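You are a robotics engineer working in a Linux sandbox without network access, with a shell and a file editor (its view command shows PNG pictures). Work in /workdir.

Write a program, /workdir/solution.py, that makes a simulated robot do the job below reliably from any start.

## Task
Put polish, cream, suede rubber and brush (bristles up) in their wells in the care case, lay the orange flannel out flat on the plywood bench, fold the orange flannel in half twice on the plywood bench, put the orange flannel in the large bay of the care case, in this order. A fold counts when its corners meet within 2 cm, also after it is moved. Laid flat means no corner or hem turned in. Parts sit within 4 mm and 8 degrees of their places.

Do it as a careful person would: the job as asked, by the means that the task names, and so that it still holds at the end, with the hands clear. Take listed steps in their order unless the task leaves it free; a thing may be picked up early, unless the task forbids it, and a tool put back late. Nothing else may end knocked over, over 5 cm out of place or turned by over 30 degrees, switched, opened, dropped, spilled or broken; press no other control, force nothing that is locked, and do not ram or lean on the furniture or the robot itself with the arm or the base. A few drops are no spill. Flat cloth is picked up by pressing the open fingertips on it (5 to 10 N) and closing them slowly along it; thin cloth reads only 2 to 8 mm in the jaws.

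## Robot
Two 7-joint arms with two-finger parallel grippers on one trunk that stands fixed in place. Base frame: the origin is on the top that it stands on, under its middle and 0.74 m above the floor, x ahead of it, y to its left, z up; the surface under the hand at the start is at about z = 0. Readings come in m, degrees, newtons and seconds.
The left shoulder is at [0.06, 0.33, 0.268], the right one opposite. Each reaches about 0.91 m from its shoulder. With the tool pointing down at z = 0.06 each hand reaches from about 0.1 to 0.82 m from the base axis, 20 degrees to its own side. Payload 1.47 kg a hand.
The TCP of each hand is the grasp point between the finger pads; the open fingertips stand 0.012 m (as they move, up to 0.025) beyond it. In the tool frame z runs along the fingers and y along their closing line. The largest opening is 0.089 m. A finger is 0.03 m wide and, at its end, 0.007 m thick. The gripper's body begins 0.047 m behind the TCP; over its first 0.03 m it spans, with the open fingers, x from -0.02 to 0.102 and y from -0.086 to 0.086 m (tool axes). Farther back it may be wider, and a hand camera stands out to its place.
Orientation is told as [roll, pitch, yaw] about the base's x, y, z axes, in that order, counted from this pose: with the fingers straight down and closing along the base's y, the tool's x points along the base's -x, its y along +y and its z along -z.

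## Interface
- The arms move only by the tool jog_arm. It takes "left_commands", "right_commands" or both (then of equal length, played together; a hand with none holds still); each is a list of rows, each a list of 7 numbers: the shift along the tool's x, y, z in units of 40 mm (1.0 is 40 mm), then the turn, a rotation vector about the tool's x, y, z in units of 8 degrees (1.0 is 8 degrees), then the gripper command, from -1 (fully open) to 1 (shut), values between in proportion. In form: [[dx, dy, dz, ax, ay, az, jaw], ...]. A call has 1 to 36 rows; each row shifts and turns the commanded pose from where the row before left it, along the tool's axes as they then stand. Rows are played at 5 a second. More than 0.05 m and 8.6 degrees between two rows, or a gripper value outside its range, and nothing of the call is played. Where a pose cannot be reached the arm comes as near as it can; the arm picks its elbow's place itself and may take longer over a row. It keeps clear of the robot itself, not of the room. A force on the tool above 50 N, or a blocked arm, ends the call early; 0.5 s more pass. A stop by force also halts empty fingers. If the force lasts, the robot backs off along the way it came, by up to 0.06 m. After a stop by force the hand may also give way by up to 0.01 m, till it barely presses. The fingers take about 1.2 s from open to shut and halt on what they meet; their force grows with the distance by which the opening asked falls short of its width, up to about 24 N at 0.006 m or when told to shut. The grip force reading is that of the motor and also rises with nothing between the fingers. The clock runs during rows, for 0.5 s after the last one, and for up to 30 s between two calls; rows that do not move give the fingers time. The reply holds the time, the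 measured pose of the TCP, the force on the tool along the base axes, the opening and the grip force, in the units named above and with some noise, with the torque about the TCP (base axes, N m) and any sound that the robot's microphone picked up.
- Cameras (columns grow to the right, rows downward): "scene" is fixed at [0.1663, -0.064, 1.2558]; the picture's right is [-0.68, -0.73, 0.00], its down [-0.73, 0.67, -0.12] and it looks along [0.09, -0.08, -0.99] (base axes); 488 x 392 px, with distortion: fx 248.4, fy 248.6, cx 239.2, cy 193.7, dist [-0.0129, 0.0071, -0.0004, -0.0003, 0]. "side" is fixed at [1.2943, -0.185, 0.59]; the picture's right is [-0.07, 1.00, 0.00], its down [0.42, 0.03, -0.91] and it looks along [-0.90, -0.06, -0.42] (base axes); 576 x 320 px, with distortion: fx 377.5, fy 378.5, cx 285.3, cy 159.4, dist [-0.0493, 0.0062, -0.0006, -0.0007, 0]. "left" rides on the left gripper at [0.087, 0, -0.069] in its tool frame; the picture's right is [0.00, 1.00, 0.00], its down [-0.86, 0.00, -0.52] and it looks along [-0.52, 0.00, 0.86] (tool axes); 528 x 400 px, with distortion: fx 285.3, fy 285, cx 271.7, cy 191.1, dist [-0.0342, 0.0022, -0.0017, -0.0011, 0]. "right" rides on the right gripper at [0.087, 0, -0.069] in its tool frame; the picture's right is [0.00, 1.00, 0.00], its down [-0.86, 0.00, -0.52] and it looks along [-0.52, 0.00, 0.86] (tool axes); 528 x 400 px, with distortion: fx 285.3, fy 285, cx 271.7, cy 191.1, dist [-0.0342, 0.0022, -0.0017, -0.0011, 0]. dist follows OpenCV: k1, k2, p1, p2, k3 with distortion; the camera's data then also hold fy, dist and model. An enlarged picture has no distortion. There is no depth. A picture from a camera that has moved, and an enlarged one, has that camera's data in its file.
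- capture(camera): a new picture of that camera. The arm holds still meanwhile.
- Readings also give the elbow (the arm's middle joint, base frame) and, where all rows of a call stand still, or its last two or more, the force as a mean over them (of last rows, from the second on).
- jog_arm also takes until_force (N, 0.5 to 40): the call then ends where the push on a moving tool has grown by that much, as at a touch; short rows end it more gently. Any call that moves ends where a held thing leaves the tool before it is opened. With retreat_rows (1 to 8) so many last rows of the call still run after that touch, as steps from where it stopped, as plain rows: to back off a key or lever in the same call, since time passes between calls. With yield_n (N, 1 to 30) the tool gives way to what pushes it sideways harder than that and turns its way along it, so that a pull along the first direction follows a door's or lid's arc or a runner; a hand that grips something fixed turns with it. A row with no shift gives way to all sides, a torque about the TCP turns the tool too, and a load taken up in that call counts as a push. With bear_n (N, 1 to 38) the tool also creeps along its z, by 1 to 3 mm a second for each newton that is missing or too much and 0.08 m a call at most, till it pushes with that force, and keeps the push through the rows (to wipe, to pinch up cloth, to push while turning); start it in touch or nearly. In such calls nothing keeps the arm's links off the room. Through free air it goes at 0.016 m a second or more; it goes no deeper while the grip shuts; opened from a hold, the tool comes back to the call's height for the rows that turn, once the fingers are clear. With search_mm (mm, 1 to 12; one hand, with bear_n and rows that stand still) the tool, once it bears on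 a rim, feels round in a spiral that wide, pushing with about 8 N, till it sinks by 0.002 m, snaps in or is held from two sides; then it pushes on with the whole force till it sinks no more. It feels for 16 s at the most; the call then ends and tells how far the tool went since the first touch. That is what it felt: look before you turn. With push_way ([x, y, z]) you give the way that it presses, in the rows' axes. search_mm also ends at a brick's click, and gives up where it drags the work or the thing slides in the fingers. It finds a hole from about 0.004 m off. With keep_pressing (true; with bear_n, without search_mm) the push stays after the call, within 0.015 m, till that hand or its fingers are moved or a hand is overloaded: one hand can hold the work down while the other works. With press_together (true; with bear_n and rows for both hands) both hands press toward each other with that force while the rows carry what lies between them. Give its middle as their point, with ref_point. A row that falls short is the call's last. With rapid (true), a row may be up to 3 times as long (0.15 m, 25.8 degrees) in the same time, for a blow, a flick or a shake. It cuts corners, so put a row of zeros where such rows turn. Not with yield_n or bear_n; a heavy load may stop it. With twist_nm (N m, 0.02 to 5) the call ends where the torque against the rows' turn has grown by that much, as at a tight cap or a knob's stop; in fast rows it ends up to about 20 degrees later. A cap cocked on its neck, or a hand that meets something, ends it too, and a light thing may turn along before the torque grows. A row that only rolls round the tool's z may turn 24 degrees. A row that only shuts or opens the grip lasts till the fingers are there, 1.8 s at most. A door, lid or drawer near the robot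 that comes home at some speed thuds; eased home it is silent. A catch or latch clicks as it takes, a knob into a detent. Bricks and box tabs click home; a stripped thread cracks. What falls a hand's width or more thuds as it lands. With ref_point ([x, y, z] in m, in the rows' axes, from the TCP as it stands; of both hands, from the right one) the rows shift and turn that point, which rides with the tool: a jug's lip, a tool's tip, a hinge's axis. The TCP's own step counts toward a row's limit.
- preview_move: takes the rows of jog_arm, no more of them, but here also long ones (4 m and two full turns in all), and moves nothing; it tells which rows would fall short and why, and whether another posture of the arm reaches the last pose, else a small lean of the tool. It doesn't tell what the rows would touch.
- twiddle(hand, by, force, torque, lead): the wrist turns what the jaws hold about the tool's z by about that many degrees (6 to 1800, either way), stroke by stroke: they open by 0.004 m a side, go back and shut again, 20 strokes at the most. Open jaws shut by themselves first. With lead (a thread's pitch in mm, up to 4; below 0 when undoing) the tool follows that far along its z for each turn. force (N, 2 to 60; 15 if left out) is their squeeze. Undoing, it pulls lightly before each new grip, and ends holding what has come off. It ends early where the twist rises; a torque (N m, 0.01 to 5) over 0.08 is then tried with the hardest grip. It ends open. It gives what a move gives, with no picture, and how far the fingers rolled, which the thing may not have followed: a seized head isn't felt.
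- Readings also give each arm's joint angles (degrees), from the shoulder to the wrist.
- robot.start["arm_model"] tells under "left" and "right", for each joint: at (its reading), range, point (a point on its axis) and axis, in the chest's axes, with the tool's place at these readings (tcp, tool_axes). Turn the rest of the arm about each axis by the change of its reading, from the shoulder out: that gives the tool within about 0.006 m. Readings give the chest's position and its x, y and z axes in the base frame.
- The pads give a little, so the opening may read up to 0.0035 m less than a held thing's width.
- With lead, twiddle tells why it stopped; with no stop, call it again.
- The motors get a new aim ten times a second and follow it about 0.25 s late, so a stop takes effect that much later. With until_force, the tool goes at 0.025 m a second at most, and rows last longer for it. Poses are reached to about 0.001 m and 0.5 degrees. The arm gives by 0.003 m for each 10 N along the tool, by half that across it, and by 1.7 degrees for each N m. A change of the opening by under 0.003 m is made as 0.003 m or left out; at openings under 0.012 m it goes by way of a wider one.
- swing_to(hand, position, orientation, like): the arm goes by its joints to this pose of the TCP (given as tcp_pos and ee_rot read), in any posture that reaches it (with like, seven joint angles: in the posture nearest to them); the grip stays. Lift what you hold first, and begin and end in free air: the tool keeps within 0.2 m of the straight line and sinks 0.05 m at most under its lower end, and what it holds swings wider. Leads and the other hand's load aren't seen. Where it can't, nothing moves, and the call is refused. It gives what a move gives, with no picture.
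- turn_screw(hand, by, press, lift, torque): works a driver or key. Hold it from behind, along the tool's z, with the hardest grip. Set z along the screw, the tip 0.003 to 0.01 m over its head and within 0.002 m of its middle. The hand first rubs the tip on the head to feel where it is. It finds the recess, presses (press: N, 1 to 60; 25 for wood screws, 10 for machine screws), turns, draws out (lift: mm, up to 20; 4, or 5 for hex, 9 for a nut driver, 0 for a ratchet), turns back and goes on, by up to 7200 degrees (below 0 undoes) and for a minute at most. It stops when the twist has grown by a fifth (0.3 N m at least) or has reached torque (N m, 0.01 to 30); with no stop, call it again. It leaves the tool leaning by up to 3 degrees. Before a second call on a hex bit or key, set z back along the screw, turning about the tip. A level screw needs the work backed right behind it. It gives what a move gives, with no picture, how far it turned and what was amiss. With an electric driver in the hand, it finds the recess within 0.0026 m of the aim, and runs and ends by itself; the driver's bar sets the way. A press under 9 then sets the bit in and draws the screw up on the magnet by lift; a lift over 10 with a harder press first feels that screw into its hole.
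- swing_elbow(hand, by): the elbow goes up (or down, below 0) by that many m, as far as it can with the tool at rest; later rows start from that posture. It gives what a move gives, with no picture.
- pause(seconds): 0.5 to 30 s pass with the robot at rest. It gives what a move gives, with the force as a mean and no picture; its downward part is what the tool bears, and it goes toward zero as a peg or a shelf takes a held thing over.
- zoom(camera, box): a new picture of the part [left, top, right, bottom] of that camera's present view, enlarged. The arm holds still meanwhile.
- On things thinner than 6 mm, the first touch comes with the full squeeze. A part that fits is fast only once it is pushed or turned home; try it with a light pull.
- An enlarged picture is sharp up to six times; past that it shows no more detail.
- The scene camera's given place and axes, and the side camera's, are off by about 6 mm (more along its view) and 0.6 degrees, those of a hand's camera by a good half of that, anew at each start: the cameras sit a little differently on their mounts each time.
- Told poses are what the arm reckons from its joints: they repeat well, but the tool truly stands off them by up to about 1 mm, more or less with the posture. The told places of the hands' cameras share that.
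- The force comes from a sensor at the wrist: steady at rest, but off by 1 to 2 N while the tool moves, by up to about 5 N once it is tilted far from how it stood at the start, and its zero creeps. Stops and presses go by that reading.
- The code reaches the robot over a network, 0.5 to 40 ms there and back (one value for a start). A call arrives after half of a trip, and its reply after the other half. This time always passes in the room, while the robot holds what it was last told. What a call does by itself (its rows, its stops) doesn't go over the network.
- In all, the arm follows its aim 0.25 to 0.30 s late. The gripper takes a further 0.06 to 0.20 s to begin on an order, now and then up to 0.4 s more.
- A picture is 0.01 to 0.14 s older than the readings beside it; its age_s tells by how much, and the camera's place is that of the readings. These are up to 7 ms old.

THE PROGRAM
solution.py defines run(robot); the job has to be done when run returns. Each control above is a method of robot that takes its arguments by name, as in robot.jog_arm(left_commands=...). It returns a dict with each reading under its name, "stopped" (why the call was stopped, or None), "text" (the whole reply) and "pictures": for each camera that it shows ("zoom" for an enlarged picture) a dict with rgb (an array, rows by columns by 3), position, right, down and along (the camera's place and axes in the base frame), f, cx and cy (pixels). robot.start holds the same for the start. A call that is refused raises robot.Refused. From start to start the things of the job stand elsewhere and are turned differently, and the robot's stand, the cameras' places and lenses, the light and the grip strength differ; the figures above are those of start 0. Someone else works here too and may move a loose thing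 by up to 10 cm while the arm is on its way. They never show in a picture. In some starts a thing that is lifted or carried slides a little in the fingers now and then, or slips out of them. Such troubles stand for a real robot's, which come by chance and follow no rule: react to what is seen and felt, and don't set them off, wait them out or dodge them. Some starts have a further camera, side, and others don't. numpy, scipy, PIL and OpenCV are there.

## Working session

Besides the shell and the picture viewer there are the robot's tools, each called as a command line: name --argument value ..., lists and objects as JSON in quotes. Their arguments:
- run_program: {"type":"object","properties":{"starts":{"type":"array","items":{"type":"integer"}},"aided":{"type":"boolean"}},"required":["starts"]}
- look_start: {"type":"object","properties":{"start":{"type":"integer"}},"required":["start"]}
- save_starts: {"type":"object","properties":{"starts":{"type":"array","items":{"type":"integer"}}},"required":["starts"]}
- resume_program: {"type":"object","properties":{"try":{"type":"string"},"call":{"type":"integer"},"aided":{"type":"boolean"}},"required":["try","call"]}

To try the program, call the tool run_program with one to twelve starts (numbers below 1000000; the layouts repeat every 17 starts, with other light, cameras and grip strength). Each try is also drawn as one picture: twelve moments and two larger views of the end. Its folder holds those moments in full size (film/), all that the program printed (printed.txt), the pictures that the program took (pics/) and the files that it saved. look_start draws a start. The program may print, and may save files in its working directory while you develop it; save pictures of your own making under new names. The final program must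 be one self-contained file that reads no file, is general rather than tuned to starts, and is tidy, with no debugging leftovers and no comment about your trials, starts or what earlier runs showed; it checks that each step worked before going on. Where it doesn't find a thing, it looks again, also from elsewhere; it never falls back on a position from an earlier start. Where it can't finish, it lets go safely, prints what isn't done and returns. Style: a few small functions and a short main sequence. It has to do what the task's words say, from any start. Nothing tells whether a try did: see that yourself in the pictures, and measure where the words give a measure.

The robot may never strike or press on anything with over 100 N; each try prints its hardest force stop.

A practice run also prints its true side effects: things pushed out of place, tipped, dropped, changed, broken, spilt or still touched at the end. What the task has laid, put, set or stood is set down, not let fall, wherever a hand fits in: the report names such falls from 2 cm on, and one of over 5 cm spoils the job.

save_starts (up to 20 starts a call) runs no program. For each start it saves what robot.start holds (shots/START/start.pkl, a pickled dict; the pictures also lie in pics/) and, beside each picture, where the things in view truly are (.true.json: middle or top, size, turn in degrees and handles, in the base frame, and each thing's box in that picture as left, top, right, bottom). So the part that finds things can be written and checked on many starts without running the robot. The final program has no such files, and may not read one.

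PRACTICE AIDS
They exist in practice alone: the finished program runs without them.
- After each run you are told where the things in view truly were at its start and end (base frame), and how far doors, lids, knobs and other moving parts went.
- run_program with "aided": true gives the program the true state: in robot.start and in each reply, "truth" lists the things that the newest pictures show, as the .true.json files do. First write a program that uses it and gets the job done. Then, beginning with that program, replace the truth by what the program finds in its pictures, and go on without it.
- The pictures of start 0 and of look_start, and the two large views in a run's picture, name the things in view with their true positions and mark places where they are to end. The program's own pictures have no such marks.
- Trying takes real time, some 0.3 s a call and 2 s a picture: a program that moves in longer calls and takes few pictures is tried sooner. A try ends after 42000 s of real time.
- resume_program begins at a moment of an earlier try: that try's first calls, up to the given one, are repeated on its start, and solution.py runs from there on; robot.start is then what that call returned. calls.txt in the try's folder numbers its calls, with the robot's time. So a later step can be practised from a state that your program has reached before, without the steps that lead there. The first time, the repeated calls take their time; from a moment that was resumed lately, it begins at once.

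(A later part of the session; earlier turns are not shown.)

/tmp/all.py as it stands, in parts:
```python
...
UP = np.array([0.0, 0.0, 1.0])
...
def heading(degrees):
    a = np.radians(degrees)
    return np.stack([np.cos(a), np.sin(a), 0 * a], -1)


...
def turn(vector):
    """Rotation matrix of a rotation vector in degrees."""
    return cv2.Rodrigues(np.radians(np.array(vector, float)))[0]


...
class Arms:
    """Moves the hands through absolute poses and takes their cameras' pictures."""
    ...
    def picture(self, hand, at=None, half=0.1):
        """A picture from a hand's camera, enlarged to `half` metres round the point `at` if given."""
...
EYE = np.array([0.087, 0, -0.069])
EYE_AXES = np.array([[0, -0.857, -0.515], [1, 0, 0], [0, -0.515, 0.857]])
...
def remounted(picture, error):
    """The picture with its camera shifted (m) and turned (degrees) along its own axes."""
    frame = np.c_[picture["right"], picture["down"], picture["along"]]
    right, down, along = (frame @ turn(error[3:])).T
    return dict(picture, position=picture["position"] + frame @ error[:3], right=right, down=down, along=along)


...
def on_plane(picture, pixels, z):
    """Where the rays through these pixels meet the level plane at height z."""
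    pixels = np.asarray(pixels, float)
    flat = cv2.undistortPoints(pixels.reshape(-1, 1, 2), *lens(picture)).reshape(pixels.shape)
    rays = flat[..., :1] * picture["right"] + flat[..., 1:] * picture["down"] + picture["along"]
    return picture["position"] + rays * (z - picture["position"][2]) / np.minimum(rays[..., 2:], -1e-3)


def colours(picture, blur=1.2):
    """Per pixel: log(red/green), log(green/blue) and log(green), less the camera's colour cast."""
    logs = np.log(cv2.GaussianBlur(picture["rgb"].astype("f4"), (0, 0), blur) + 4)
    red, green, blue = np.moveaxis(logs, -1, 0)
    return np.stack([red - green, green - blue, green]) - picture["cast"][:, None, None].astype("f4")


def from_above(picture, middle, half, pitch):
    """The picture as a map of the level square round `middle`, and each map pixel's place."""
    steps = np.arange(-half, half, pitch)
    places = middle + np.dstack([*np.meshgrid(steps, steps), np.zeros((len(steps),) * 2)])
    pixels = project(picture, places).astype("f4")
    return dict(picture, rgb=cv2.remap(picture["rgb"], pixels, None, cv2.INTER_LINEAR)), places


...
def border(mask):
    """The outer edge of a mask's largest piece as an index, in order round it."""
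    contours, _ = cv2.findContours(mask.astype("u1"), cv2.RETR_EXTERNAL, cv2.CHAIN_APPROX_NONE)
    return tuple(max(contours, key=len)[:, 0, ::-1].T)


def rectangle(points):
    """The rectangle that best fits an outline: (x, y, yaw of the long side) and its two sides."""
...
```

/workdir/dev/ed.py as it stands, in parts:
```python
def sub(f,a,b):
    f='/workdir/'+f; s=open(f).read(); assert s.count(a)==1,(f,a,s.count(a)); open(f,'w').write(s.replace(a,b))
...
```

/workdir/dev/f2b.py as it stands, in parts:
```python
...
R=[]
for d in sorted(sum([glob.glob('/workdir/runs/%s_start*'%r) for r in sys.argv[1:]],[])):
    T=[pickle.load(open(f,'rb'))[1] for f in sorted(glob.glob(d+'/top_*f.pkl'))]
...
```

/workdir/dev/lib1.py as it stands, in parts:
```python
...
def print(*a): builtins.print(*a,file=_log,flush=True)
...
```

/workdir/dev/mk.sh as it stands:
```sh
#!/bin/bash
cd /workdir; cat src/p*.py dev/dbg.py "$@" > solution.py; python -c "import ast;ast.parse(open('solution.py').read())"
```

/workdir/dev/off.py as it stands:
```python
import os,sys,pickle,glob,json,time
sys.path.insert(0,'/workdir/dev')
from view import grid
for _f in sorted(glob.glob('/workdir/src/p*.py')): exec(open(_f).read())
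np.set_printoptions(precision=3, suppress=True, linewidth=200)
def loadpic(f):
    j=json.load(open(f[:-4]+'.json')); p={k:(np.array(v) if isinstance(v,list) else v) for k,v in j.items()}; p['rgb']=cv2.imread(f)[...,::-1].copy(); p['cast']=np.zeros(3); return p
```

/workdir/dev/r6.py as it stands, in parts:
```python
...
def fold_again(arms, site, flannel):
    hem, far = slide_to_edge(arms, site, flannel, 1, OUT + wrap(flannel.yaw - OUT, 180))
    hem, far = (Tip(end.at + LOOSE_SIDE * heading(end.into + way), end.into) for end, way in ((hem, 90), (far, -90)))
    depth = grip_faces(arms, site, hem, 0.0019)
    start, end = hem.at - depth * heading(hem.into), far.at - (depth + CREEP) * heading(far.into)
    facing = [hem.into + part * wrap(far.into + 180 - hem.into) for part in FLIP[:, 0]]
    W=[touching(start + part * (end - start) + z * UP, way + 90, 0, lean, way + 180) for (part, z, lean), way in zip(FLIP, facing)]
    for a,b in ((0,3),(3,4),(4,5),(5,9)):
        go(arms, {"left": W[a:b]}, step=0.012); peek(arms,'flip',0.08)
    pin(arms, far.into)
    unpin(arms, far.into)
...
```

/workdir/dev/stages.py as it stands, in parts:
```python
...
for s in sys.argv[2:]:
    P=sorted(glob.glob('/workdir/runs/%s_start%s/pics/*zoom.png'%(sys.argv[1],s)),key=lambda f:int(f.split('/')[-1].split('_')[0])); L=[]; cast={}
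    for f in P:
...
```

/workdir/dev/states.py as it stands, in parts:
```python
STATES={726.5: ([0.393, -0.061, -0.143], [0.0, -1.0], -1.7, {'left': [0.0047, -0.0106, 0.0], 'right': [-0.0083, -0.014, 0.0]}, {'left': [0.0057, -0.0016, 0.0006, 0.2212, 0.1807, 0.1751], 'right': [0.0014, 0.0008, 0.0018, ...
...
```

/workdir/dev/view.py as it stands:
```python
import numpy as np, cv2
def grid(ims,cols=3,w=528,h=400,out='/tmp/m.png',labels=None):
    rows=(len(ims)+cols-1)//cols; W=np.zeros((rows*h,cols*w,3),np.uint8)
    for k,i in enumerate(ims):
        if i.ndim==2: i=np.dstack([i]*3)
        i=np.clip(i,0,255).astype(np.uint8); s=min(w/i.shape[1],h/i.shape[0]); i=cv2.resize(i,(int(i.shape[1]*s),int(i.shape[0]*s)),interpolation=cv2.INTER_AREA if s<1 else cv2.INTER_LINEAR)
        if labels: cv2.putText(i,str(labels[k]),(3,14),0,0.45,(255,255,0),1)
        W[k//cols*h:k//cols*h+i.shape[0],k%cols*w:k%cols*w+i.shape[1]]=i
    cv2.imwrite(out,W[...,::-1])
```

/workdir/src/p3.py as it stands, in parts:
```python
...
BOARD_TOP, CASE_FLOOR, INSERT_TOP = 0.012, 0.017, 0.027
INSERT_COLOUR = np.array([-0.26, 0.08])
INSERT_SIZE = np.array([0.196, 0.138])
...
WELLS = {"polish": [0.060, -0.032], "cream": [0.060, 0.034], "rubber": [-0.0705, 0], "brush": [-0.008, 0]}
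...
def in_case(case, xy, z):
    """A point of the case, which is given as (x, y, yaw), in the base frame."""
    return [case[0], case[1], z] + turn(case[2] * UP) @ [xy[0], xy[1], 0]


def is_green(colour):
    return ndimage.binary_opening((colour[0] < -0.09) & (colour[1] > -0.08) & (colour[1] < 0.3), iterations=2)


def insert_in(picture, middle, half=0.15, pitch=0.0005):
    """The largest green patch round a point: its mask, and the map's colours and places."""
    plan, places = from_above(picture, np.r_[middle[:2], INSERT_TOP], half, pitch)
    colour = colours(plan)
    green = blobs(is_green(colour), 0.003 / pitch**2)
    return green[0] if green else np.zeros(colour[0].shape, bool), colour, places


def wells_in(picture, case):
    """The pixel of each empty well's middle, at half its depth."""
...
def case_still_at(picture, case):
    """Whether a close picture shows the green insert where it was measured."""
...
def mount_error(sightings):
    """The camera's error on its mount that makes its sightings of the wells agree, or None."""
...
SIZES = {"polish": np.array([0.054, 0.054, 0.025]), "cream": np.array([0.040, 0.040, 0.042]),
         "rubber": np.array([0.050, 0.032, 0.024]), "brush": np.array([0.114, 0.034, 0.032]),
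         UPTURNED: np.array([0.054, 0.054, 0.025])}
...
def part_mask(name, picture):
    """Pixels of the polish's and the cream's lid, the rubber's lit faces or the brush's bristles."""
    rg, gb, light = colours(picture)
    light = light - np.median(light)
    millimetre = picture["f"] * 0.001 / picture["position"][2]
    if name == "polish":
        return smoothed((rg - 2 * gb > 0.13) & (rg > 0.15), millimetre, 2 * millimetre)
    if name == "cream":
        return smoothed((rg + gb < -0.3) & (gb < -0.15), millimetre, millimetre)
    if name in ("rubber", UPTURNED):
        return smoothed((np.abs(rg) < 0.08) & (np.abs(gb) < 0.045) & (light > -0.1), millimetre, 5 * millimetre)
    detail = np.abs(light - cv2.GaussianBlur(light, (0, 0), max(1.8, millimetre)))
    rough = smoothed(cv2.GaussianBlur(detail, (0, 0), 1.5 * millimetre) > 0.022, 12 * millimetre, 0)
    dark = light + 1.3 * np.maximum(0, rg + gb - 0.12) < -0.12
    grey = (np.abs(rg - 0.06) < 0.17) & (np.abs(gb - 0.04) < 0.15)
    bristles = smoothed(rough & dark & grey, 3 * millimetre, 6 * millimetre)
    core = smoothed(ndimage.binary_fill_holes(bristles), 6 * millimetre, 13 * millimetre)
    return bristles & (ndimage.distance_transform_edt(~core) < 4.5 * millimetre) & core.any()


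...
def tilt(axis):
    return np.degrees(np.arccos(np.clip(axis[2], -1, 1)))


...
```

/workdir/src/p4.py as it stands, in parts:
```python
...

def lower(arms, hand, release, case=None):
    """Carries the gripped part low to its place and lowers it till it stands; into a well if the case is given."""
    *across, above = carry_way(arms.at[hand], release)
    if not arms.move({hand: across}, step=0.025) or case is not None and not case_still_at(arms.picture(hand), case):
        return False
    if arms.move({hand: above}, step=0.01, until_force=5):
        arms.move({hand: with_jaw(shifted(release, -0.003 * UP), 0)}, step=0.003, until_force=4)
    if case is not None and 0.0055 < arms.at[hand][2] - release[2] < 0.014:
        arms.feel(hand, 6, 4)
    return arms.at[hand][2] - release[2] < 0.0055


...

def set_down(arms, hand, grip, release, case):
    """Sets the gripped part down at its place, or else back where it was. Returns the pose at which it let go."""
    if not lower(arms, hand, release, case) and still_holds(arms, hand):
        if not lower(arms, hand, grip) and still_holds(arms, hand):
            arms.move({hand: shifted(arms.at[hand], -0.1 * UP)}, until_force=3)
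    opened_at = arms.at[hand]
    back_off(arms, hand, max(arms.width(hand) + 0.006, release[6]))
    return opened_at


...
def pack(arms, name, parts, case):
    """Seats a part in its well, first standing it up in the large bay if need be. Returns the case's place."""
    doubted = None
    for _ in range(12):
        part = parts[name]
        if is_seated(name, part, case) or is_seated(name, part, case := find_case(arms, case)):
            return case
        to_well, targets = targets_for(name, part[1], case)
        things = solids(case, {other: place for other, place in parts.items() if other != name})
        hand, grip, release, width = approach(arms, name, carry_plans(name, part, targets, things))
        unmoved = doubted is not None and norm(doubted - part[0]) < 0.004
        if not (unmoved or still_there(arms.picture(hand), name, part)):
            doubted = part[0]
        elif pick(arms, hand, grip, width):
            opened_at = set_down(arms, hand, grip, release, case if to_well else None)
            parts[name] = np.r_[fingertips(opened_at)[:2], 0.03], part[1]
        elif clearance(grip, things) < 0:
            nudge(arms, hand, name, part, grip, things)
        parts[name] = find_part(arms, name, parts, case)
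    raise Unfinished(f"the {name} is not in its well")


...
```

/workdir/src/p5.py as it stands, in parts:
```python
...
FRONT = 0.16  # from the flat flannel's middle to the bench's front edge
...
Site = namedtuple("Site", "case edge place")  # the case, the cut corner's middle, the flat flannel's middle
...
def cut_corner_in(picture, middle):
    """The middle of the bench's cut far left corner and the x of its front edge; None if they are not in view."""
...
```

resume_program --try "096_start120" --call 157 --aided true

```text
start 120: the program ran to its end; ended at 238 s after 18 calls; force stops 0; side effects: care cream is still touched; picture: runs/097_start120/film.png
truly, at the start (base frame, m): red polish tin middle [0.222, -0.365, 0.025], turned 90.0 degrees; blue cream jar middle [0.134, -0.107, 0.021], turned 119.0 degrees; shoe brush middle [0.153, -0.213, 0.026], turned 161.0 degrees; grey suede rubber middle [0.153, 0.005, 0.012], turned 36.0 degrees; orange flannel middle [0.257, 0.154, 0.018], its own corners [[0.348, 0.184, 0.013], [0.241, 0.222, 0.001], [0.165, 0.089, 0.001], [0.339, 0.09, 0.002]], 26% lying open; plywood bench top [0.152, -0.26, 0.0], turned 90.0 degrees; large bay of the care case top [0.392, -0.282, 0.017], turned 90.0 degrees; wooden care case middle [0.392, -0.21, 0.027], turned 90.0 degrees; care kit board middle [0.337, -0.21, 0.006], turned 90.0 degrees
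truly, at the end (base frame, m): red polish tin middle [0.452, -0.143, 0.029], turned 126.0 degrees; blue cream jar middle [0.453, -0.076, 0.038], turned 106.0 degrees; shoe brush middle [0.153, -0.213, 0.026], turned 161.0 degrees; grey suede rubber middle [0.153, 0.005, 0.012], turned 36.0 degrees; orange flannel middle [0.257, 0.154, 0.018], its own corners [[0.348, 0.184, 0.013], [0.241, 0.222, 0.001], [0.165, 0.089, 0.001], [0.339, 0.09, 0.002]], 26% lying open; plywood bench top [0.152, -0.26, 0.0], turned 90.0 degrees; large bay of the care case top [0.392, -0.282, 0.017], turned 90.0 degrees; wooden care case middle [0.392, -0.21, 0.027], turned 90.0 degrees; care kit board middle [0.337, -0.21, 0.006], turned 90.0 degrees
truly, parts that move: near heel margin turns from 0 (shut) to 80 (open) degrees: 77.1 at the start, 77.1 to 77.1 on the way, 77.1 at the end; far heel margin turns from 0 (shut) to 80 (open) degrees: 74.5 at the start, 74.5 to 74.5 on the way, 74.5 at the end; far waist margin turns from 0 (shut) to 80 (open) degrees: 74.1 at the start, 74.1 to 74.1 on the way, 74.1 at the end; far ball margin turns from 0 (shut) to 80 (open) degrees: 76.6 at the start, 76.6 to 76.6 on the way, 76.6 at the end
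```

```bash
cd /workdir; cat runs/097_start120/log.txt | cut -c1-260; ls runs/097_start120/pics; cat dev/rs.py
```

```text
taken
True [0.4528, -0.077, 0.1136] [0.0, -25.5, 157.7] [-0.5, -0.6, -0.5] [0.09, -0.07, -0.04] [39.7, 21.5, -17.1, 109.0, 25.4, 71.2, 32.3] None
True [0.4524, -0.0769, 0.1097] [0.0, -25.5, 157.7] [-0.6, -0.6, -0.6] [0.1, -0.07, -0.05] [39.7, 21.9, -17.0, 109.2, 25.6, 70.8, 32.1] None
True [0.4525, -0.0768, 0.106] [0.0, -25.5, 157.7] [-0.3, -0.7, -0.5] [0.1, -0.04, -0.05] [39.6, 22.2, -16.9, 109.4, 25.8, 70.3, 31.9] None
True [0.4525, -0.0765, 0.1017] [-0.1, -25.5, 157.7] [-0.5, -0.8, -0.4] [0.12, -0.07, -0.05] [39.6, 22.6, -16.8, 109.5, 26.0, 69.8, 31.7] None
True [0.4526, -0.0765, 0.0979] [0.0, -25.5, 157.7] [-0.6, -0.8, -0.6] [0.11, -0.07, -0.05] [39.5, 23.0, -16.7, 109.7, 26.1, 69.3, 31.4] None
True [0.4525, -0.0764, 0.0938] [0.0, -25.5, 157.7] [-0.5, -0.7, -0.4] [0.09, -0.07, -0.05] [39.4, 23.4, -16.6, 109.8, 26.3, 68.8, 31.2] None
True [0.4529, -0.0764, 0.0899] [-0.1, -25.5, 157.7] [-0.4, -0.5, -0.6] [0.07, -0.06, -0.03] [39.4, 23.8, -16.5, 109.9, 26.5, 68.4, 31.0] None
True [0.4532, -0.0763, 0.0853] [0.0, -25.5, 157.7] [-0.7, -0.7, -0.6] [0.09, -0.09, -0.05] [39.3, 24.3, -16.3, 110.0, 26.7, 67.9, 30.7] None
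True [0.4525, -0.0769, 0.0821] [-0.1, -25.5, 157.7] [-0.6, -0.7, -0.6] [0.1, -0.08, -0.04] [39.2, 24.6, -16.3, 110.3, 26.9, 67.4, 30.5] None
True [0.4525, -0.0768, 0.0779] [0.0, -25.5, 157.7] [-0.5, -0.6, -0.6] [0.08, -0.06, -0.04] [39.2, 25.0, -16.1, 110.3, 27.1, 66.9, 30.2] None
True [0.4529, -0.0768, 0.0738] [-0.1, -25.5, 157.7] [-0.4, -0.5, -0.4] [0.07, -0.07, -0.04] [39.1, 25.5, -16.0, 110.4, 27.3, 66.5, 30.0] None
True [0.4529, -0.0768, 0.0699] [-0.1, -25.5, 157.7] [-0.4, -0.7, -0.5] [0.09, -0.06, -0.04] [39.0, 25.9, -15.9, 110.5, 27.5, 66.0, 29.7] None
True [0.4538, -0.0764, 0.0677] [0.0, -25.9, 157.6] [-2.7, -1.9, 5.2] [-0.07, -0.01, -0.05] [38.7, 26.4, -15.8, 110.1, 27.7, 66.2, 29.6] None
True [0.4538, -0.0762, 0.0674] [0.0, -25.9, 157.6] [-4.4, -2.2, 13.1] [-0.17, 0.15, -0.04] [38.7, 26.5, -15.7, 110.0, 27.7, 66.3, 29.5] None
186_right.json
186_right.png
188_side.json
188_side.png
194_side.json
194_side.png
199_side.json
199_side.png
206_side.json
206_side.png
"""rs.py RUN_startN... : writes dev/states.py with each run's site and camera data, prints the calls of the looks before each fold"""
import sys,re,os,pickle
from numpy import array
S={}
for r in sys.argv[1:]:
    t=open('/workdir/runs/%s/log.txt'%r).read(); s=re.search(r'site \[([^\]]*)\] edge err out/along \[([^\]]*)\] front err (\S+) cast (\{.*?\}) mount (\{.*?\})',t,re.S)
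    calls=[(int(l.split()[0]),float(l.split()[1]),l.split()[3]) for l in open('/workdir/runs/%s/calls.txt'%r) if l[0].isdigit()]
    out=[]
    for m in re.finditer('^(fold_once|fold_again|put_in_bay|   faces)',t,re.M):
        tm=int(re.findall(r'#\d+ f t(\d+)',t[:m.start()])[-1]); c=[c for c in calls if abs(c[1]-tm)<=1.2 and c[2]=='zoom'][-1]; out.append('%s %d'%(m.group(1).strip(),c[0]))
        S[round(c[1],1)]=([float(x) for x in s.group(1).split()],[float(x) for x in s.group(2).split()],float(s.group(3)),{k:v.tolist() for k,v in eval(s.group(4)).items()},{k:v.tolist() for k,v in eval(s.group(5)).items()})
    print(r,', '.join(out))
open('/workdir/dev/states.py','w').write('STATES=%r\n'%S+'''
def resumed(robot):
    arms=Arms(robot); t=robot.start['clock']; case,e,f,cast,mount=STATES[min(STATES,key=lambda k:abs(k-t))]
    arms.cast={k:np.array(v) for k,v in cast.items()}; arms.mount={k:np.array(v) for k,v in mount.items()}; case=np.array(case)
    c=np.array([min((0.392,0.442),key=lambda x:abs(x-case[0])),min((-0.16,-0.21),key=lambda y:abs(y-case[1]+0.1)),0])
    edge=c+[0.1005,0.5675,0]+turn(45*UP)@np.r_[e,0]/1000
    return arms,Site(case,edge,np.array([c[0]+0.155+f/1000-FRONT,max(edge[1]-0.2,case[1]+0.245),0]))
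''')
k=sorted(S); print('closest clocks',min(b-a for a,b in zip(k,k[1:])))
```

```bash
cd /workdir && sed -n 60,110p src/p3*.py; python - <<'P'
exec(open('/workdir/dev/off.py').read())
case=np.array([0.392,-0.11,0])
for f in ['124_left','185_right','221_right','291_right','325_right','358_left']:
    p=loadpic('/workdir/runs/096_start120/pics/%s.png'%f); print(f,case_still_at(p,case))
P
```

```text
    if case is None:
        raise Unfinished("the care case was not found")
    return case


def case_still_at(picture, case):
    """Whether a close picture shows the green insert where it was measured."""
    plan, places = from_above(picture, np.r_[case[:2], INSERT_TOP], 0.2, 0.002)
    local = ((places - in_case(case, [0, 0], 0)) @ turn(case[2] * UP))[is_green(colours(plan)), :2]
    local = local[(np.abs(local) < INSERT_SIZE / 2 + 0.025).all(1)]
    astray = (np.abs(local) > INSERT_SIZE / 2 + 0.006).any(1)
    for name, xy in WELLS.items():
        astray |= (np.abs(local - xy) < SIZES[name][1::-1] / 2 - 0.009).all(1)
    return len(local) > 600 and astray.mean() < 0.02


def mount_error(sightings):
    """The camera's error on its mount that makes its sightings of the wells agree, or None."""
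    depth = (CASE_FLOOR + INSERT_TOP) / 2

    def misfit(error):
        places = [np.array([on_plane(remounted(picture, error), wells[name], depth)
                            for picture, wells in sightings if name in wells]) for name in WELLS]
        spread = np.concatenate([seen - seen.mean(0) for seen in places if len(seen)])
        return np.r_[spread.ravel() / 0.0003, error[:3] / 0.003, error[3:] / 0.3]

    if min(len(wells) for _, wells in sightings) < 3:
        return None
    fit = least_squares(misfit, np.zeros(6), x_scale=[0.001] * 3 + [0.1] * 3)
    return fit.x if np.abs(fit.fun).max() < 5 else None


def calibrate(arms, hand, case):
    """Learns a hand camera's colour cast and mounting error from views of the empty wells."""
    for _ in range(3):
        middle, sightings = np.r_[case[:2], INSERT_TOP], []
        for yaw, height, slant, aside in ((30, 0.24, 18, 0.05), (110, 0.2, 0, 0), (205, 0.24, 12, 0.05)):
            aim = middle + aside * heading((yaw + 90) * SIDE[hand])
            arms.travel({hand: view_pose(aim, yaw * SIDE[hand], height, slant)})
            picture = arms.picture(hand, middle, 0.15)
            sightings.append((picture, wells_in(picture, case)))
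        error = mount_error(sightings)
        if error is not None:
            green, colour, _ = insert_in(picture, case)
            arms.cast[hand] = np.r_[np.median(colour[:2, green], 1) - INSERT_COLOUR, 0]
            arms.mount[hand] = error
            return
        case = find_case(arms, case)
    raise Unfinished("the empty wells were not found")


124_left True
185_right False
221_right False
291_right False
325_right False
358_left False
```

```bash
cd /workdir && python - <<'P'
exec(open('/workdir/dev/off.py').read())
case=np.array([0.392,-0.11,0]); ims=[];L=[]
for f in ['124_left','185_right','221_right','291_right','325_right','358_left']:
    p=loadpic('/workdir/runs/096_start120/pics/%s.png'%f)
    plan, places = from_above(p, np.r_[case[:2], INSERT_TOP], 0.2, 0.002)
    g=is_green(colours(plan)); local = ((places - in_case(case, [0, 0], 0)) @ turn(case[2] * UP))[...,:2]
    g&=(np.abs(local) < INSERT_SIZE / 2 + 0.025).all(-1)
    astray = (np.abs(local) > INSERT_SIZE / 2 + 0.006).any(-1)
    for name, xy in WELLS.items(): astray |= (np.abs(local - xy) < SIZES[name][1::-1] / 2 - 0.009).all(-1)
    im=plan['rgb'].copy(); im[g&astray]=[255,0,255]; im[g&~astray]=[0,160,0]; ims.append(im); L.append('%s %d %.3f'%(f,g.sum(),(g&astray).sum()/g.sum()))
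grid(ims,3,450,450,labels=L)
P
```

```text
(no output)
```

View /tmp/m.png

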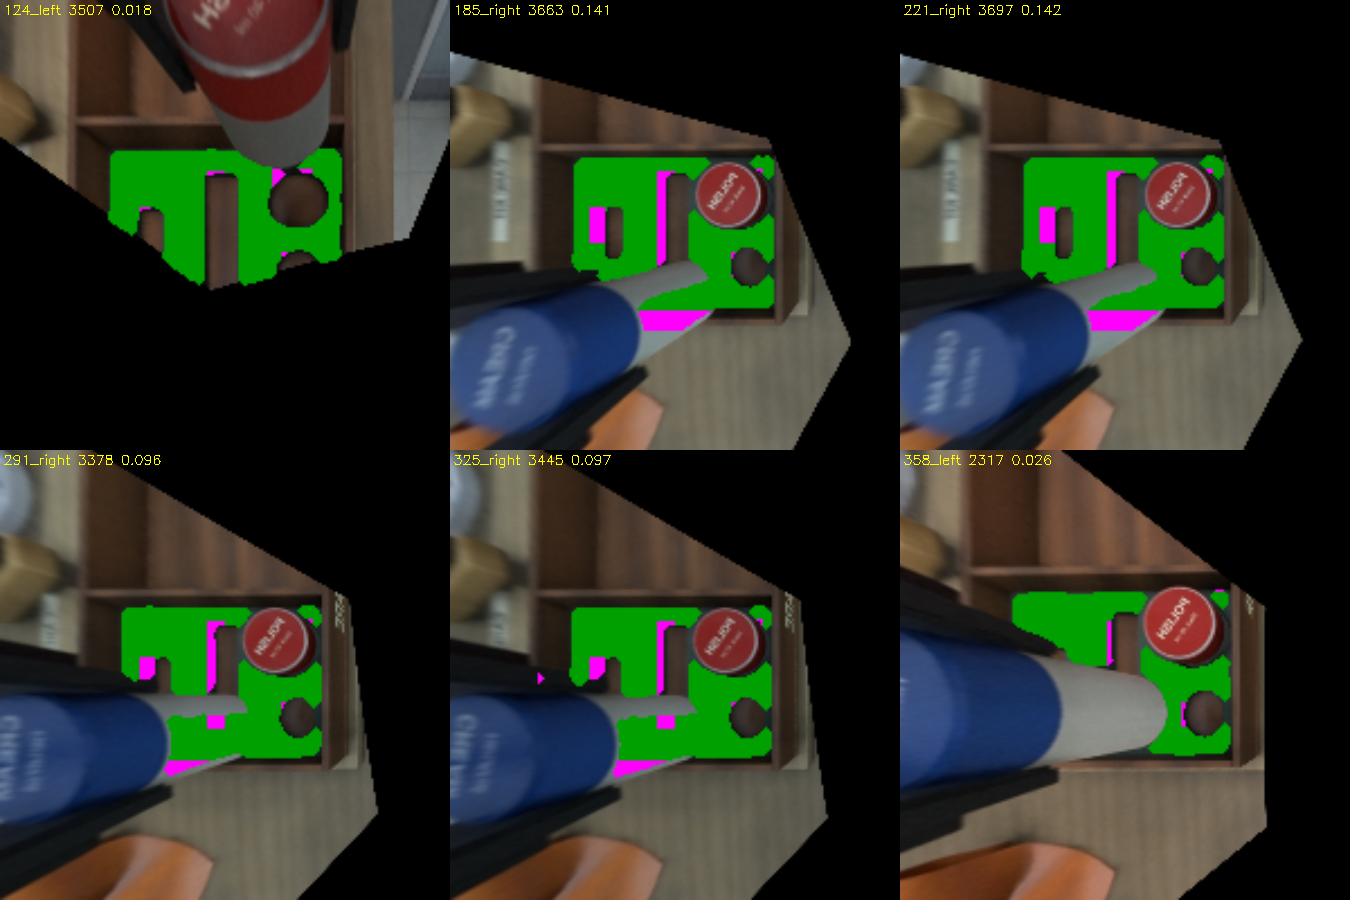

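```bash
cd /workdir && cat dev/ed.py; python - <<'P'
import re
f='/workdir/src/p3.py'; s=open(f).read()
a=s.index('def case_still_at'); b=s.index('def mount_error')
s=s[:a]+'''def case_still_at(picture, case):
    """Whether a close picture shows the green insert where it was measured, and no green on the wells' floors."""
    plan, places = from_above(picture, np.r_[case[:2], INSERT_TOP], 0.2, 0.002)
    rays = places[is_green(colours(plan))] - picture["position"]
    camera = picture["position"] - in_case(case, [0, 0], 0)
    top, floor = (((camera + rays * (z - camera[2]) / rays[:, 2:]) @ turn(case[2] * UP))[:, :2]
                  for z in (INSERT_TOP, CASE_FLOOR))
    beyond = (np.abs(top) - INSERT_SIZE / 2).max(1)
    astray, near = beyond > 0.006, beyond < 0.025
    for name, xy in WELLS.items():
        astray |= (np.abs([top - xy, floor - xy]) < SIZES[name][1::-1] / 2 - 0.009).all((0, 2))
    return near.sum() > 600 and astray[near].mean() < 0.02


'''+s[b:]
open(f,'w').write(s)
P
cat > dev/csa.py <<'P'
exec(open('/workdir/dev/off.py').read())
src=open('/workdir/src/p3.py').read(); a=src.index('def case_still_at'); b=src.index('def mount_error')
exec(src[a:b].replace('def case_still_at','def score').replace('return near.sum() > 600 and astray[near].mean() < 0.02','return near.sum(), astray[near].mean() if near.any() else 1'))
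R=[]
for r in sys.argv[1:]:
  for d in sorted(glob.glob('/workdir/runs/%s_start*'%r)):
    Z=sorted(glob.glob(d+'/pics/*zoom.png'))[:9]
    case=None
    for z in Z[:2]:
        p=loadpic(z); c=on_plane(p,np.array(p['rgb'].shape[1::-1])/2,INSERT_TOP); g,_,pl=insert_in(p,c)
        if g.any(): case,size=rectangle(pl[border(g)]); break
    if case is None: continue
    case=np.array([min((0.392,0.442),key=lambda x:abs(x-case[0])),min((-0.06,-0.11),key=lambda y:abs(y-case[1])),0])
    for f in sorted(glob.glob(d+'/pics/*t.png')):
        j=json.load(open(f[:-4]+'.json'))
        if j['position'][2]>0.23: continue
        p=loadpic(f); tool=np.c_[p['right'],p['down'],p['along']]@EYE_AXES.T; tcp=p['position']-tool@EYE
        if np.abs(tcp[:2]-case[:2]).max()>0.1 or tcp[2]>0.135: continue
        g,col,_=insert_in(p,case)
        if g.any(): p['cast']=np.r_[np.median(col[:2,g],1)-INSERT_COLOUR,0]
        moved=[np.mean([case_still_at(p,case+np.r_[(m*heading(a))[:2],0]) for a in range(0,360,45)]) for m in (0.012,0.02,0.04)]
        R.append((f[14:],*score(p,case),round(tilt(-tool[:,2])),*moved))
R.sort(key=lambda r:-r[2]); print(len(R),'missed',np.mean([r[4:] for r in R],0)); 
for r in R[:10]: print(r)
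print(sorted(R,key=lambda r:r[1])[:3])
P
python dev/csa.py 069 080 088 096
```

```text
def sub(f,a,b):
    f='/workdir/'+f; s=open(f).read(); assert s.count(a)==1,(f,a,s.count(a)); open(f,'w').write(s.replace(a,b))
def between(f,a,b,new):
    f='/workdir/'+f; s=open(f).read(); i=s.index(a); j=s.index(b,i+1) if b else len(s); open(f,'w').write(s[:i]+new+s[j:])
186 missed [0.269 0.013 0.   ]
('069_start72/pics/648_left.png', np.int64(4726), np.float64(0.3051206093948371), 20, np.float64(0.0), np.float64(0.0), np.float64(0.0))
('096_start121/pics/178_left.png', np.int64(7033), np.float64(0.2547988056305986), 26, np.float64(0.0), np.float64(0.0), np.float64(0.0))
('096_start120/pics/388_right.png', np.int64(5205), np.float64(0.16292026897214218), 1, np.float64(0.0), np.float64(0.0), np.float64(0.0))
('096_start120/pics/291_right.png', np.int64(4605), np.float64(0.10727470141150923), 26, np.float64(0.0), np.float64(0.0), np.float64(0.0))
('096_start113/pics/145_right.png', np.int64(2981), np.float64(0.07480711170748071), 14, np.float64(0.25), np.float64(0.0), np.float64(0.0))
('080_start94/pics/135_left.png', np.int64(2947), np.float64(0.07295554801493044), 1, np.float64(0.125), np.float64(0.0), np.float64(0.0))
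('080_start83/pics/153_left.png', np.int64(1727), np.float64(0.07237984944991314), 14, np.float64(0.25), np.float64(0.125), np.float64(0.0))
('088_start105/pics/163_left.png', np.int64(3120), np.float64(0.06506410256410257), 1, np.float64(0.25), np.float64(0.0), np.float64(0.0))
('096_start123/pics/228_left.png', np.int64(2498), np.float64(0.06204963971176942), 1, np.float64(0.25), np.float64(0.0), np.float64(0.0))
('088_start105/pics/223_left.png', np.int64(2518), np.float64(0.04447974583002383), 1, np.float64(0.0), np.float64(0.0), np.float64(0.0))
[('096_start123/pics/144_right.png', np.int64(1437), np.float64(0.0), 14, np.float64(0.375), np.float64(0.0), np.float64(0.0)), ('088_start107/pics/197_right.png', np.int64(1665), np.float64(0.0), 1, np.float64(0.75), np.float64(0.0), np.float64(0.0)), ('080_start83/pics/153_left.png', np.int64(1727), np.float64(0.07237984944991314), 14, np.float64(0.25), np.float64(0.125), np.float64(0.0))]
```

```bash
cd /workdir && python - <<'P'
exec(open('/workdir/dev/ed.py').read())
sub('dev/csa.py',"R.append((f[14:],*score(p,case),round(tilt(-tool[:,2])),*moved))","R.append((f[14:],*score(p,case),round(tilt(-tool[:,2])),*moved)); K[f[14:]]=(p,case)")
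sub('dev/csa.py',"R=[]\n","R=[];K={}\n")
open('dev/csa.py','a').write('''
ims=[];L=[]
for r in R[:16]:
    p,case=K[r[0]]; im=p['rgb'].copy(); g=is_green(colours(p)); im[g]=im[g]//2+[0,90,0]; ims.append(im); L.append('%s %.3f %s'%(r[0].replace('/pics',''),r[2],p['cast'].round(2)))
grid(ims,4,440,335,labels=L); pickle.dump(K,open('/tmp/csa.pkl','wb'))
''')
P
python dev/csa.py 069 080 088 096 | head -1
```

```text
186 missed [0.269 0.013 0.   ]
```

View /tmp/m.png

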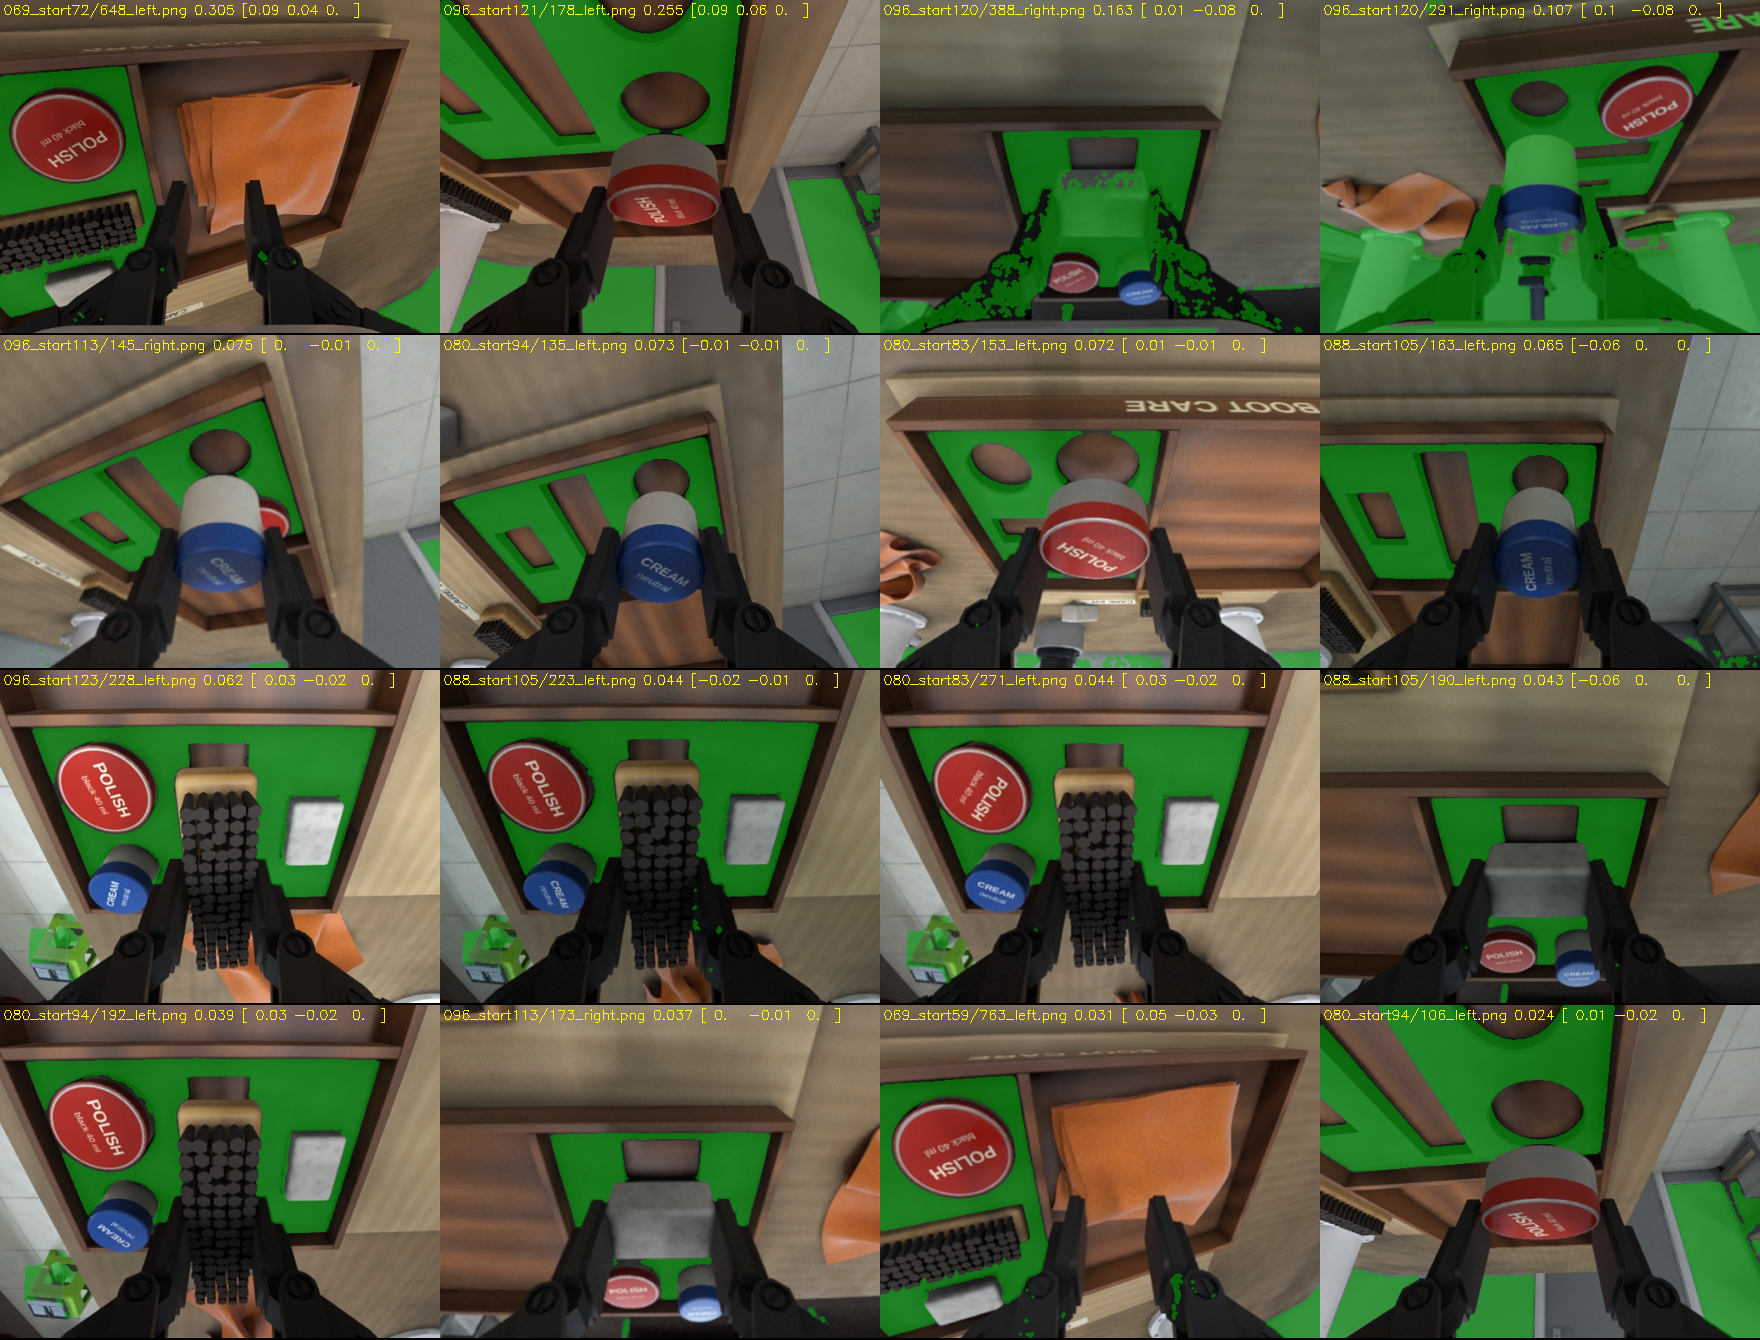

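```bash
cd /workdir && python - <<'P'
exec(open('/workdir/dev/ed.py').read())
sub('src/p4.py','''def lower(arms, hand, release, case=None):
    """Carries the gripped part low to its place and lowers it till it stands; into a well if the case is given."""''','''def lower(arms, hand, release, to_well=False, case=None):
    """Carries the gripped part low to its place and lowers it till it stands, unless the given case has moved."""''')
sub('src/p4.py','if case is not None and 0.0055 <','if to_well and 0.0055 <')
sub('src/p4.py','def set_down(arms, hand, grip, release, case):','def set_down(arms, hand, grip, release, to_well, case):')
sub('src/p4.py','if not lower(arms, hand, release, case) and','if not lower(arms, hand, release, to_well, case) and')
sub('src/p4.py','    doubted = None\n','    doubted, wary = None, False\n')
sub('src/p4.py','''            opened_at = set_down(arms, hand, grip, release, case if to_well else None)
''','''            wary = to_well and not wary  # so that a false alarm about the case is not repeated
            opened_at = set_down(arms, hand, grip, release, to_well, case if wary else None)
''')
P
cat > dev/us.py <<'P'
"""us.py RUN_startN... : site and camera data of unaided runs, from their pictures -> dev/states.py"""
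exec(open('/workdir/dev/off.py').read())
S={}
for r in sys.argv[1:]:
    Z=sorted(glob.glob('/workdir/runs/%s/pics/*zoom.png'%r),key=lambda f:int(f.split('/')[-1].split('_')[0]))
    calls=[(int(l.split()[0]),float(l.split()[1])) for l in open('/workdir/runs/%s/calls.txt'%r) if l[0].isdigit() and l.split()[3]=='zoom']
    H=[json.load(open(z[:-4]+'.json'))['position'][2] for z in Z]
    i=next(k for k in range(9) if abs(H[k]-0.267)<0.006 and abs(H[k+1]-0.227)<0.006)
    p=loadpic(Z[i-1]); g,_,pl=insert_in(p,on_plane(p,np.array(p['rgb'].shape[1::-1])/2,INSERT_TOP)); case,_=rectangle(pl[border(g)])
    cast,mount={},{}
    for hand,k in (('left',i),('right',i+3)):
        P=[loadpic(z) for z in Z[k:k+3]]; mount[hand]=mount_error([(p,wells_in(p,case)) for p in P]).tolist()
        g,col,_=insert_in(P[-1],case); cast[hand]=np.r_[np.median(col[:2,g],1)-INSERT_COLOUR,0].tolist()
    for z,h in zip(Z,H):
        p=loadpic(z)
        if abs(h-0.4)<0.006 and p['position'][1]>0.15:
            found=cut_corner_in(dict(remounted(p,np.array(mount['left'])),cast=np.array(cast['left'])),np.r_[case[:2]+[0,0.4],0])
            if found: break
    edge,front=found
    for c in calls[-14:]: S[c[1]]=(case.tolist(),edge.tolist(),float(front),cast,mount)
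    print(r,case,edge,front,[(z.split('/')[-1][:-9],c[0]) for z,c in zip(Z,calls)][-12:])
open('/workdir/dev/states.py','w').write('STATES=%r\n'%S+'''
def resumed(robot):
    arms=Arms(robot); t=robot.start['clock']; case,edge,front,cast,mount=STATES[min(STATES,key=lambda k:abs(k-t))]
    arms.cast={k:np.array(v) for k,v in cast.items()}; arms.mount={k:np.array(v) for k,v in mount.items()}
    return arms,Site(np.array(case),np.array(edge),np.array([front-FRONT,max(edge[1]-0.2,case[1]+0.245),0]))
''')
P
python dev/us.py 096_start123 096_start115 096_start118; sed -i "s/peek(arms,'flip',0.08)/peek(arms,'flip',0.11)/; s/((0,3),(3,4),(4,5),(5,9))/((0,2),(2,3),(3,4),(4,5),(5,9))/" dev/r6.py; dev/mk.sh dev/d2.py dev/states.py dev/r6.py
```

```text
Traceback (most recent call last):
  File "/workdir/dev/us.py", line 19, in <module>
    edge,front=found
               ^^^^^
NameError: name 'found' is not defined. Did you mean: 'round'?
```

```bash
cd /workdir && python - <<'P'
exec(open('/workdir/dev/ed.py').read())
sub('dev/us.py',"""    for z,h in zip(Z,H):
        p=loadpic(z)
""","""    for z in sorted(glob.glob('/workdir/runs/%s/pics/*left.png'%r))[1:]:
        p=loadpic(z); h=p['position'][2]
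""")
P
python dev/us.py 096_start123 096_start115 096_start118; dev/mk.sh dev/d2.py dev/states.py dev/r6.py
```

```text
096_start123 [ 0.396 -0.061  0.043] [0.489 0.41  0.   ] 0.548561891542558 [('483', 432), ('486', 434), ('508', 455), ('525', 472), ('548', 494), ('564', 509), ('581', 526), ('596', 540), ('609', 553), ('620', 564), ('634', 577), ('637', 580)]
096_start115 [ 0.391 -0.061 -0.045] [0.489 0.413 0.   ] 0.5487857069556994 [('426', 379), ('428', 381), ('451', 402), ('468', 419), ('493', 442), ('508', 457), ('527', 475), ('541', 489), ('556', 503), ('567', 514), ('580', 526), ('583', 529)]
096_start118 [ 0.444 -0.06   0.188] [0.536 0.411 0.   ] 0.5962464759525373 [('358', 317), ('360', 319), ('384', 341), ('404', 360), ('427', 382), ('442', 396), ('460', 413), ('475', 427), ('489', 441), ('502', 453), ('516', 466), ('519', 469)]
```

resume_program --try "096_start123" --call 509 --aided true

```text
start 123: the program ran to its end; ended at 950 s after 14 calls; force stops 0; side effects: none; picture: runs/098_start123/film.png
truly, at the start (base frame, m): red polish tin middle [0.222, -0.315, 0.025], turned 90.0 degrees; blue cream jar middle [0.148, 0.053, 0.021], turned -117.0 degrees; shoe brush middle [0.222, -0.195, 0.028], turned 90.0 degrees; grey suede rubber middle [0.155, -0.044, 0.021], turned 163.0 degrees; orange flannel middle [0.32, 0.152, 0.016], its own corners [[0.392, 0.196, 0.001], [0.285, 0.228, 0.002], [0.223, 0.127, 0.023], [0.443, 0.113, 0.003]], 33% lying open; plywood bench top [0.152, -0.21, 0.0], turned 90.0 degrees; large bay of the care case top [0.392, -0.232, 0.017], turned 90.0 degrees; wooden care case middle [0.392, -0.16, 0.027], turned 90.0 degrees; care kit board middle [0.337, -0.16, 0.006], turned 90.0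 degrees
truly, at the end (base frame, m): red polish tin middle [0.454, -0.092, 0.03], turned 104.0 degrees; blue cream jar middle [0.456, -0.026, 0.038], turned -114.0 degrees; shoe brush middle [0.388, -0.06, 0.033], turned 89.0 degrees; grey suede rubber middle [0.326, -0.059, 0.029], turned -90.0 degrees; orange flannel middle [0.446, 0.067, 0.018], its own corners [[0.365, 0.119, 0.005], [0.397, 0.111, 0.002], [0.475, 0.04, 0.001], [0.381, 0.052, 0.021]], 20% lying open; plywood bench top [0.152, -0.21, 0.0], turned 90.0 degrees; large bay of the care case top [0.395, -0.231, 0.017], turned 90.0 degrees; wooden care case middle [0.395, -0.159, 0.027], turned 90.0 degrees
truly, parts that move: near heel margin turns from 0 (shut) to 80 (open) degrees: 77.1 at the start, 77.1 to 77.1 on the way, 77.1 at the end; far heel margin turns from 0 (shut) to 80 (open) degrees: 74.5 at the start, 74.5 to 74.5 on the way, 74.5 at the end
```

```bash
cd /workdir; ls runs/098_start123 runs/098_start123/pics; cut -c1-300 runs/098_start123/log.txt; cat runs/098_start123/printed.txt; tail -16 runs/098_start123/calls.txt; sed -n 505,512p runs/096_start123/calls.txt; grep -n "wary\|to_well" src/p4.py
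```

```text
runs/098_start123:
calls.txt
f00.jpg
film
film.png
log.txt
pics
printed.txt
solution.py
top_00f.pkl

runs/098_start123/pics:
563_zoom.json
563_zoom.png
564_left.json
564_left.png
565_zoom.json
565_zoom.png
567_left.json
567_left.png
568_zoom.json
568_zoom.png
570_left.json
570_left.png
571_zoom.json
571_zoom.png
573_left.json
573_left.png
574_zoom.json
574_zoom.png
576_left.json
576_left.png
577_zoom.json
577_zoom.png
#0 f t950 [193, 107] dent 35 r19 s19 [] open 0.20 g [33, 64] z [5, 2, 1, 21]
MISHAP )
    ~~~~~~~~~~^^^^^^^^^^^^^^^^^^^^^^^^^^^^^^^^^^^^^^^^^^^^^^^^^^^^^^^^^^^^^^^^^^^^^^^^^
  File "solution.py", line 1759, in fold_again
    hem, far = slide_to_edge(arms, site, flannel, 1, OUT + wrap(flannel.yaw - OUT, 180))
               ~~~~~~~~~~~~~^^^^^^^^^^^^^^^^^^^^^^^^^^^^^^^^^^^^^^^^^^^^^^^^^^^^^^^^^^^^
  File "solution.py", line 1477, in slide_to_edge
    raise Mishap
<run_path>.Mishap

508 939.9 s jog_arm
509 939.9 s zoom
510 940.1 s capture
511 940.1 s zoom
512 943.0 s swing_to
513 943.1 s capture
514 943.1 s zoom
515 945.7 s swing_to
516 945.8 s capture
517 945.8 s zoom
518 948.5 s swing_to
519 948.6 s capture
520 948.6 s zoom
521 950.1 s swing_to
522 950.2 s capture
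523 950.2 s zoom
505 961.8 s jog_arm
506 964.1 s swing_to
507 964.1 s preview_move
508 965.4 s jog_arm
509 965.5 s zoom
510 967.7 s swing_to
511 967.7 s preview_move
512 969.1 s jog_arm
157:def lower(arms, hand, release, to_well=False, case=None):
164:    if to_well and 0.0055 < arms.at[hand][2] - release[2] < 0.014:
175:def set_down(arms, hand, grip, release, to_well, case):
177:    if not lower(arms, hand, release, to_well, case) and still_holds(arms, hand):
224:    doubted, wary = None, False
229:        to_well, targets = targets_for(name, part[1], case)
236:            wary = to_well and not wary  # so that a false alarm about the case is not repeated
237:            opened_at = set_down(arms, hand, grip, release, to_well, case if wary else None)
```

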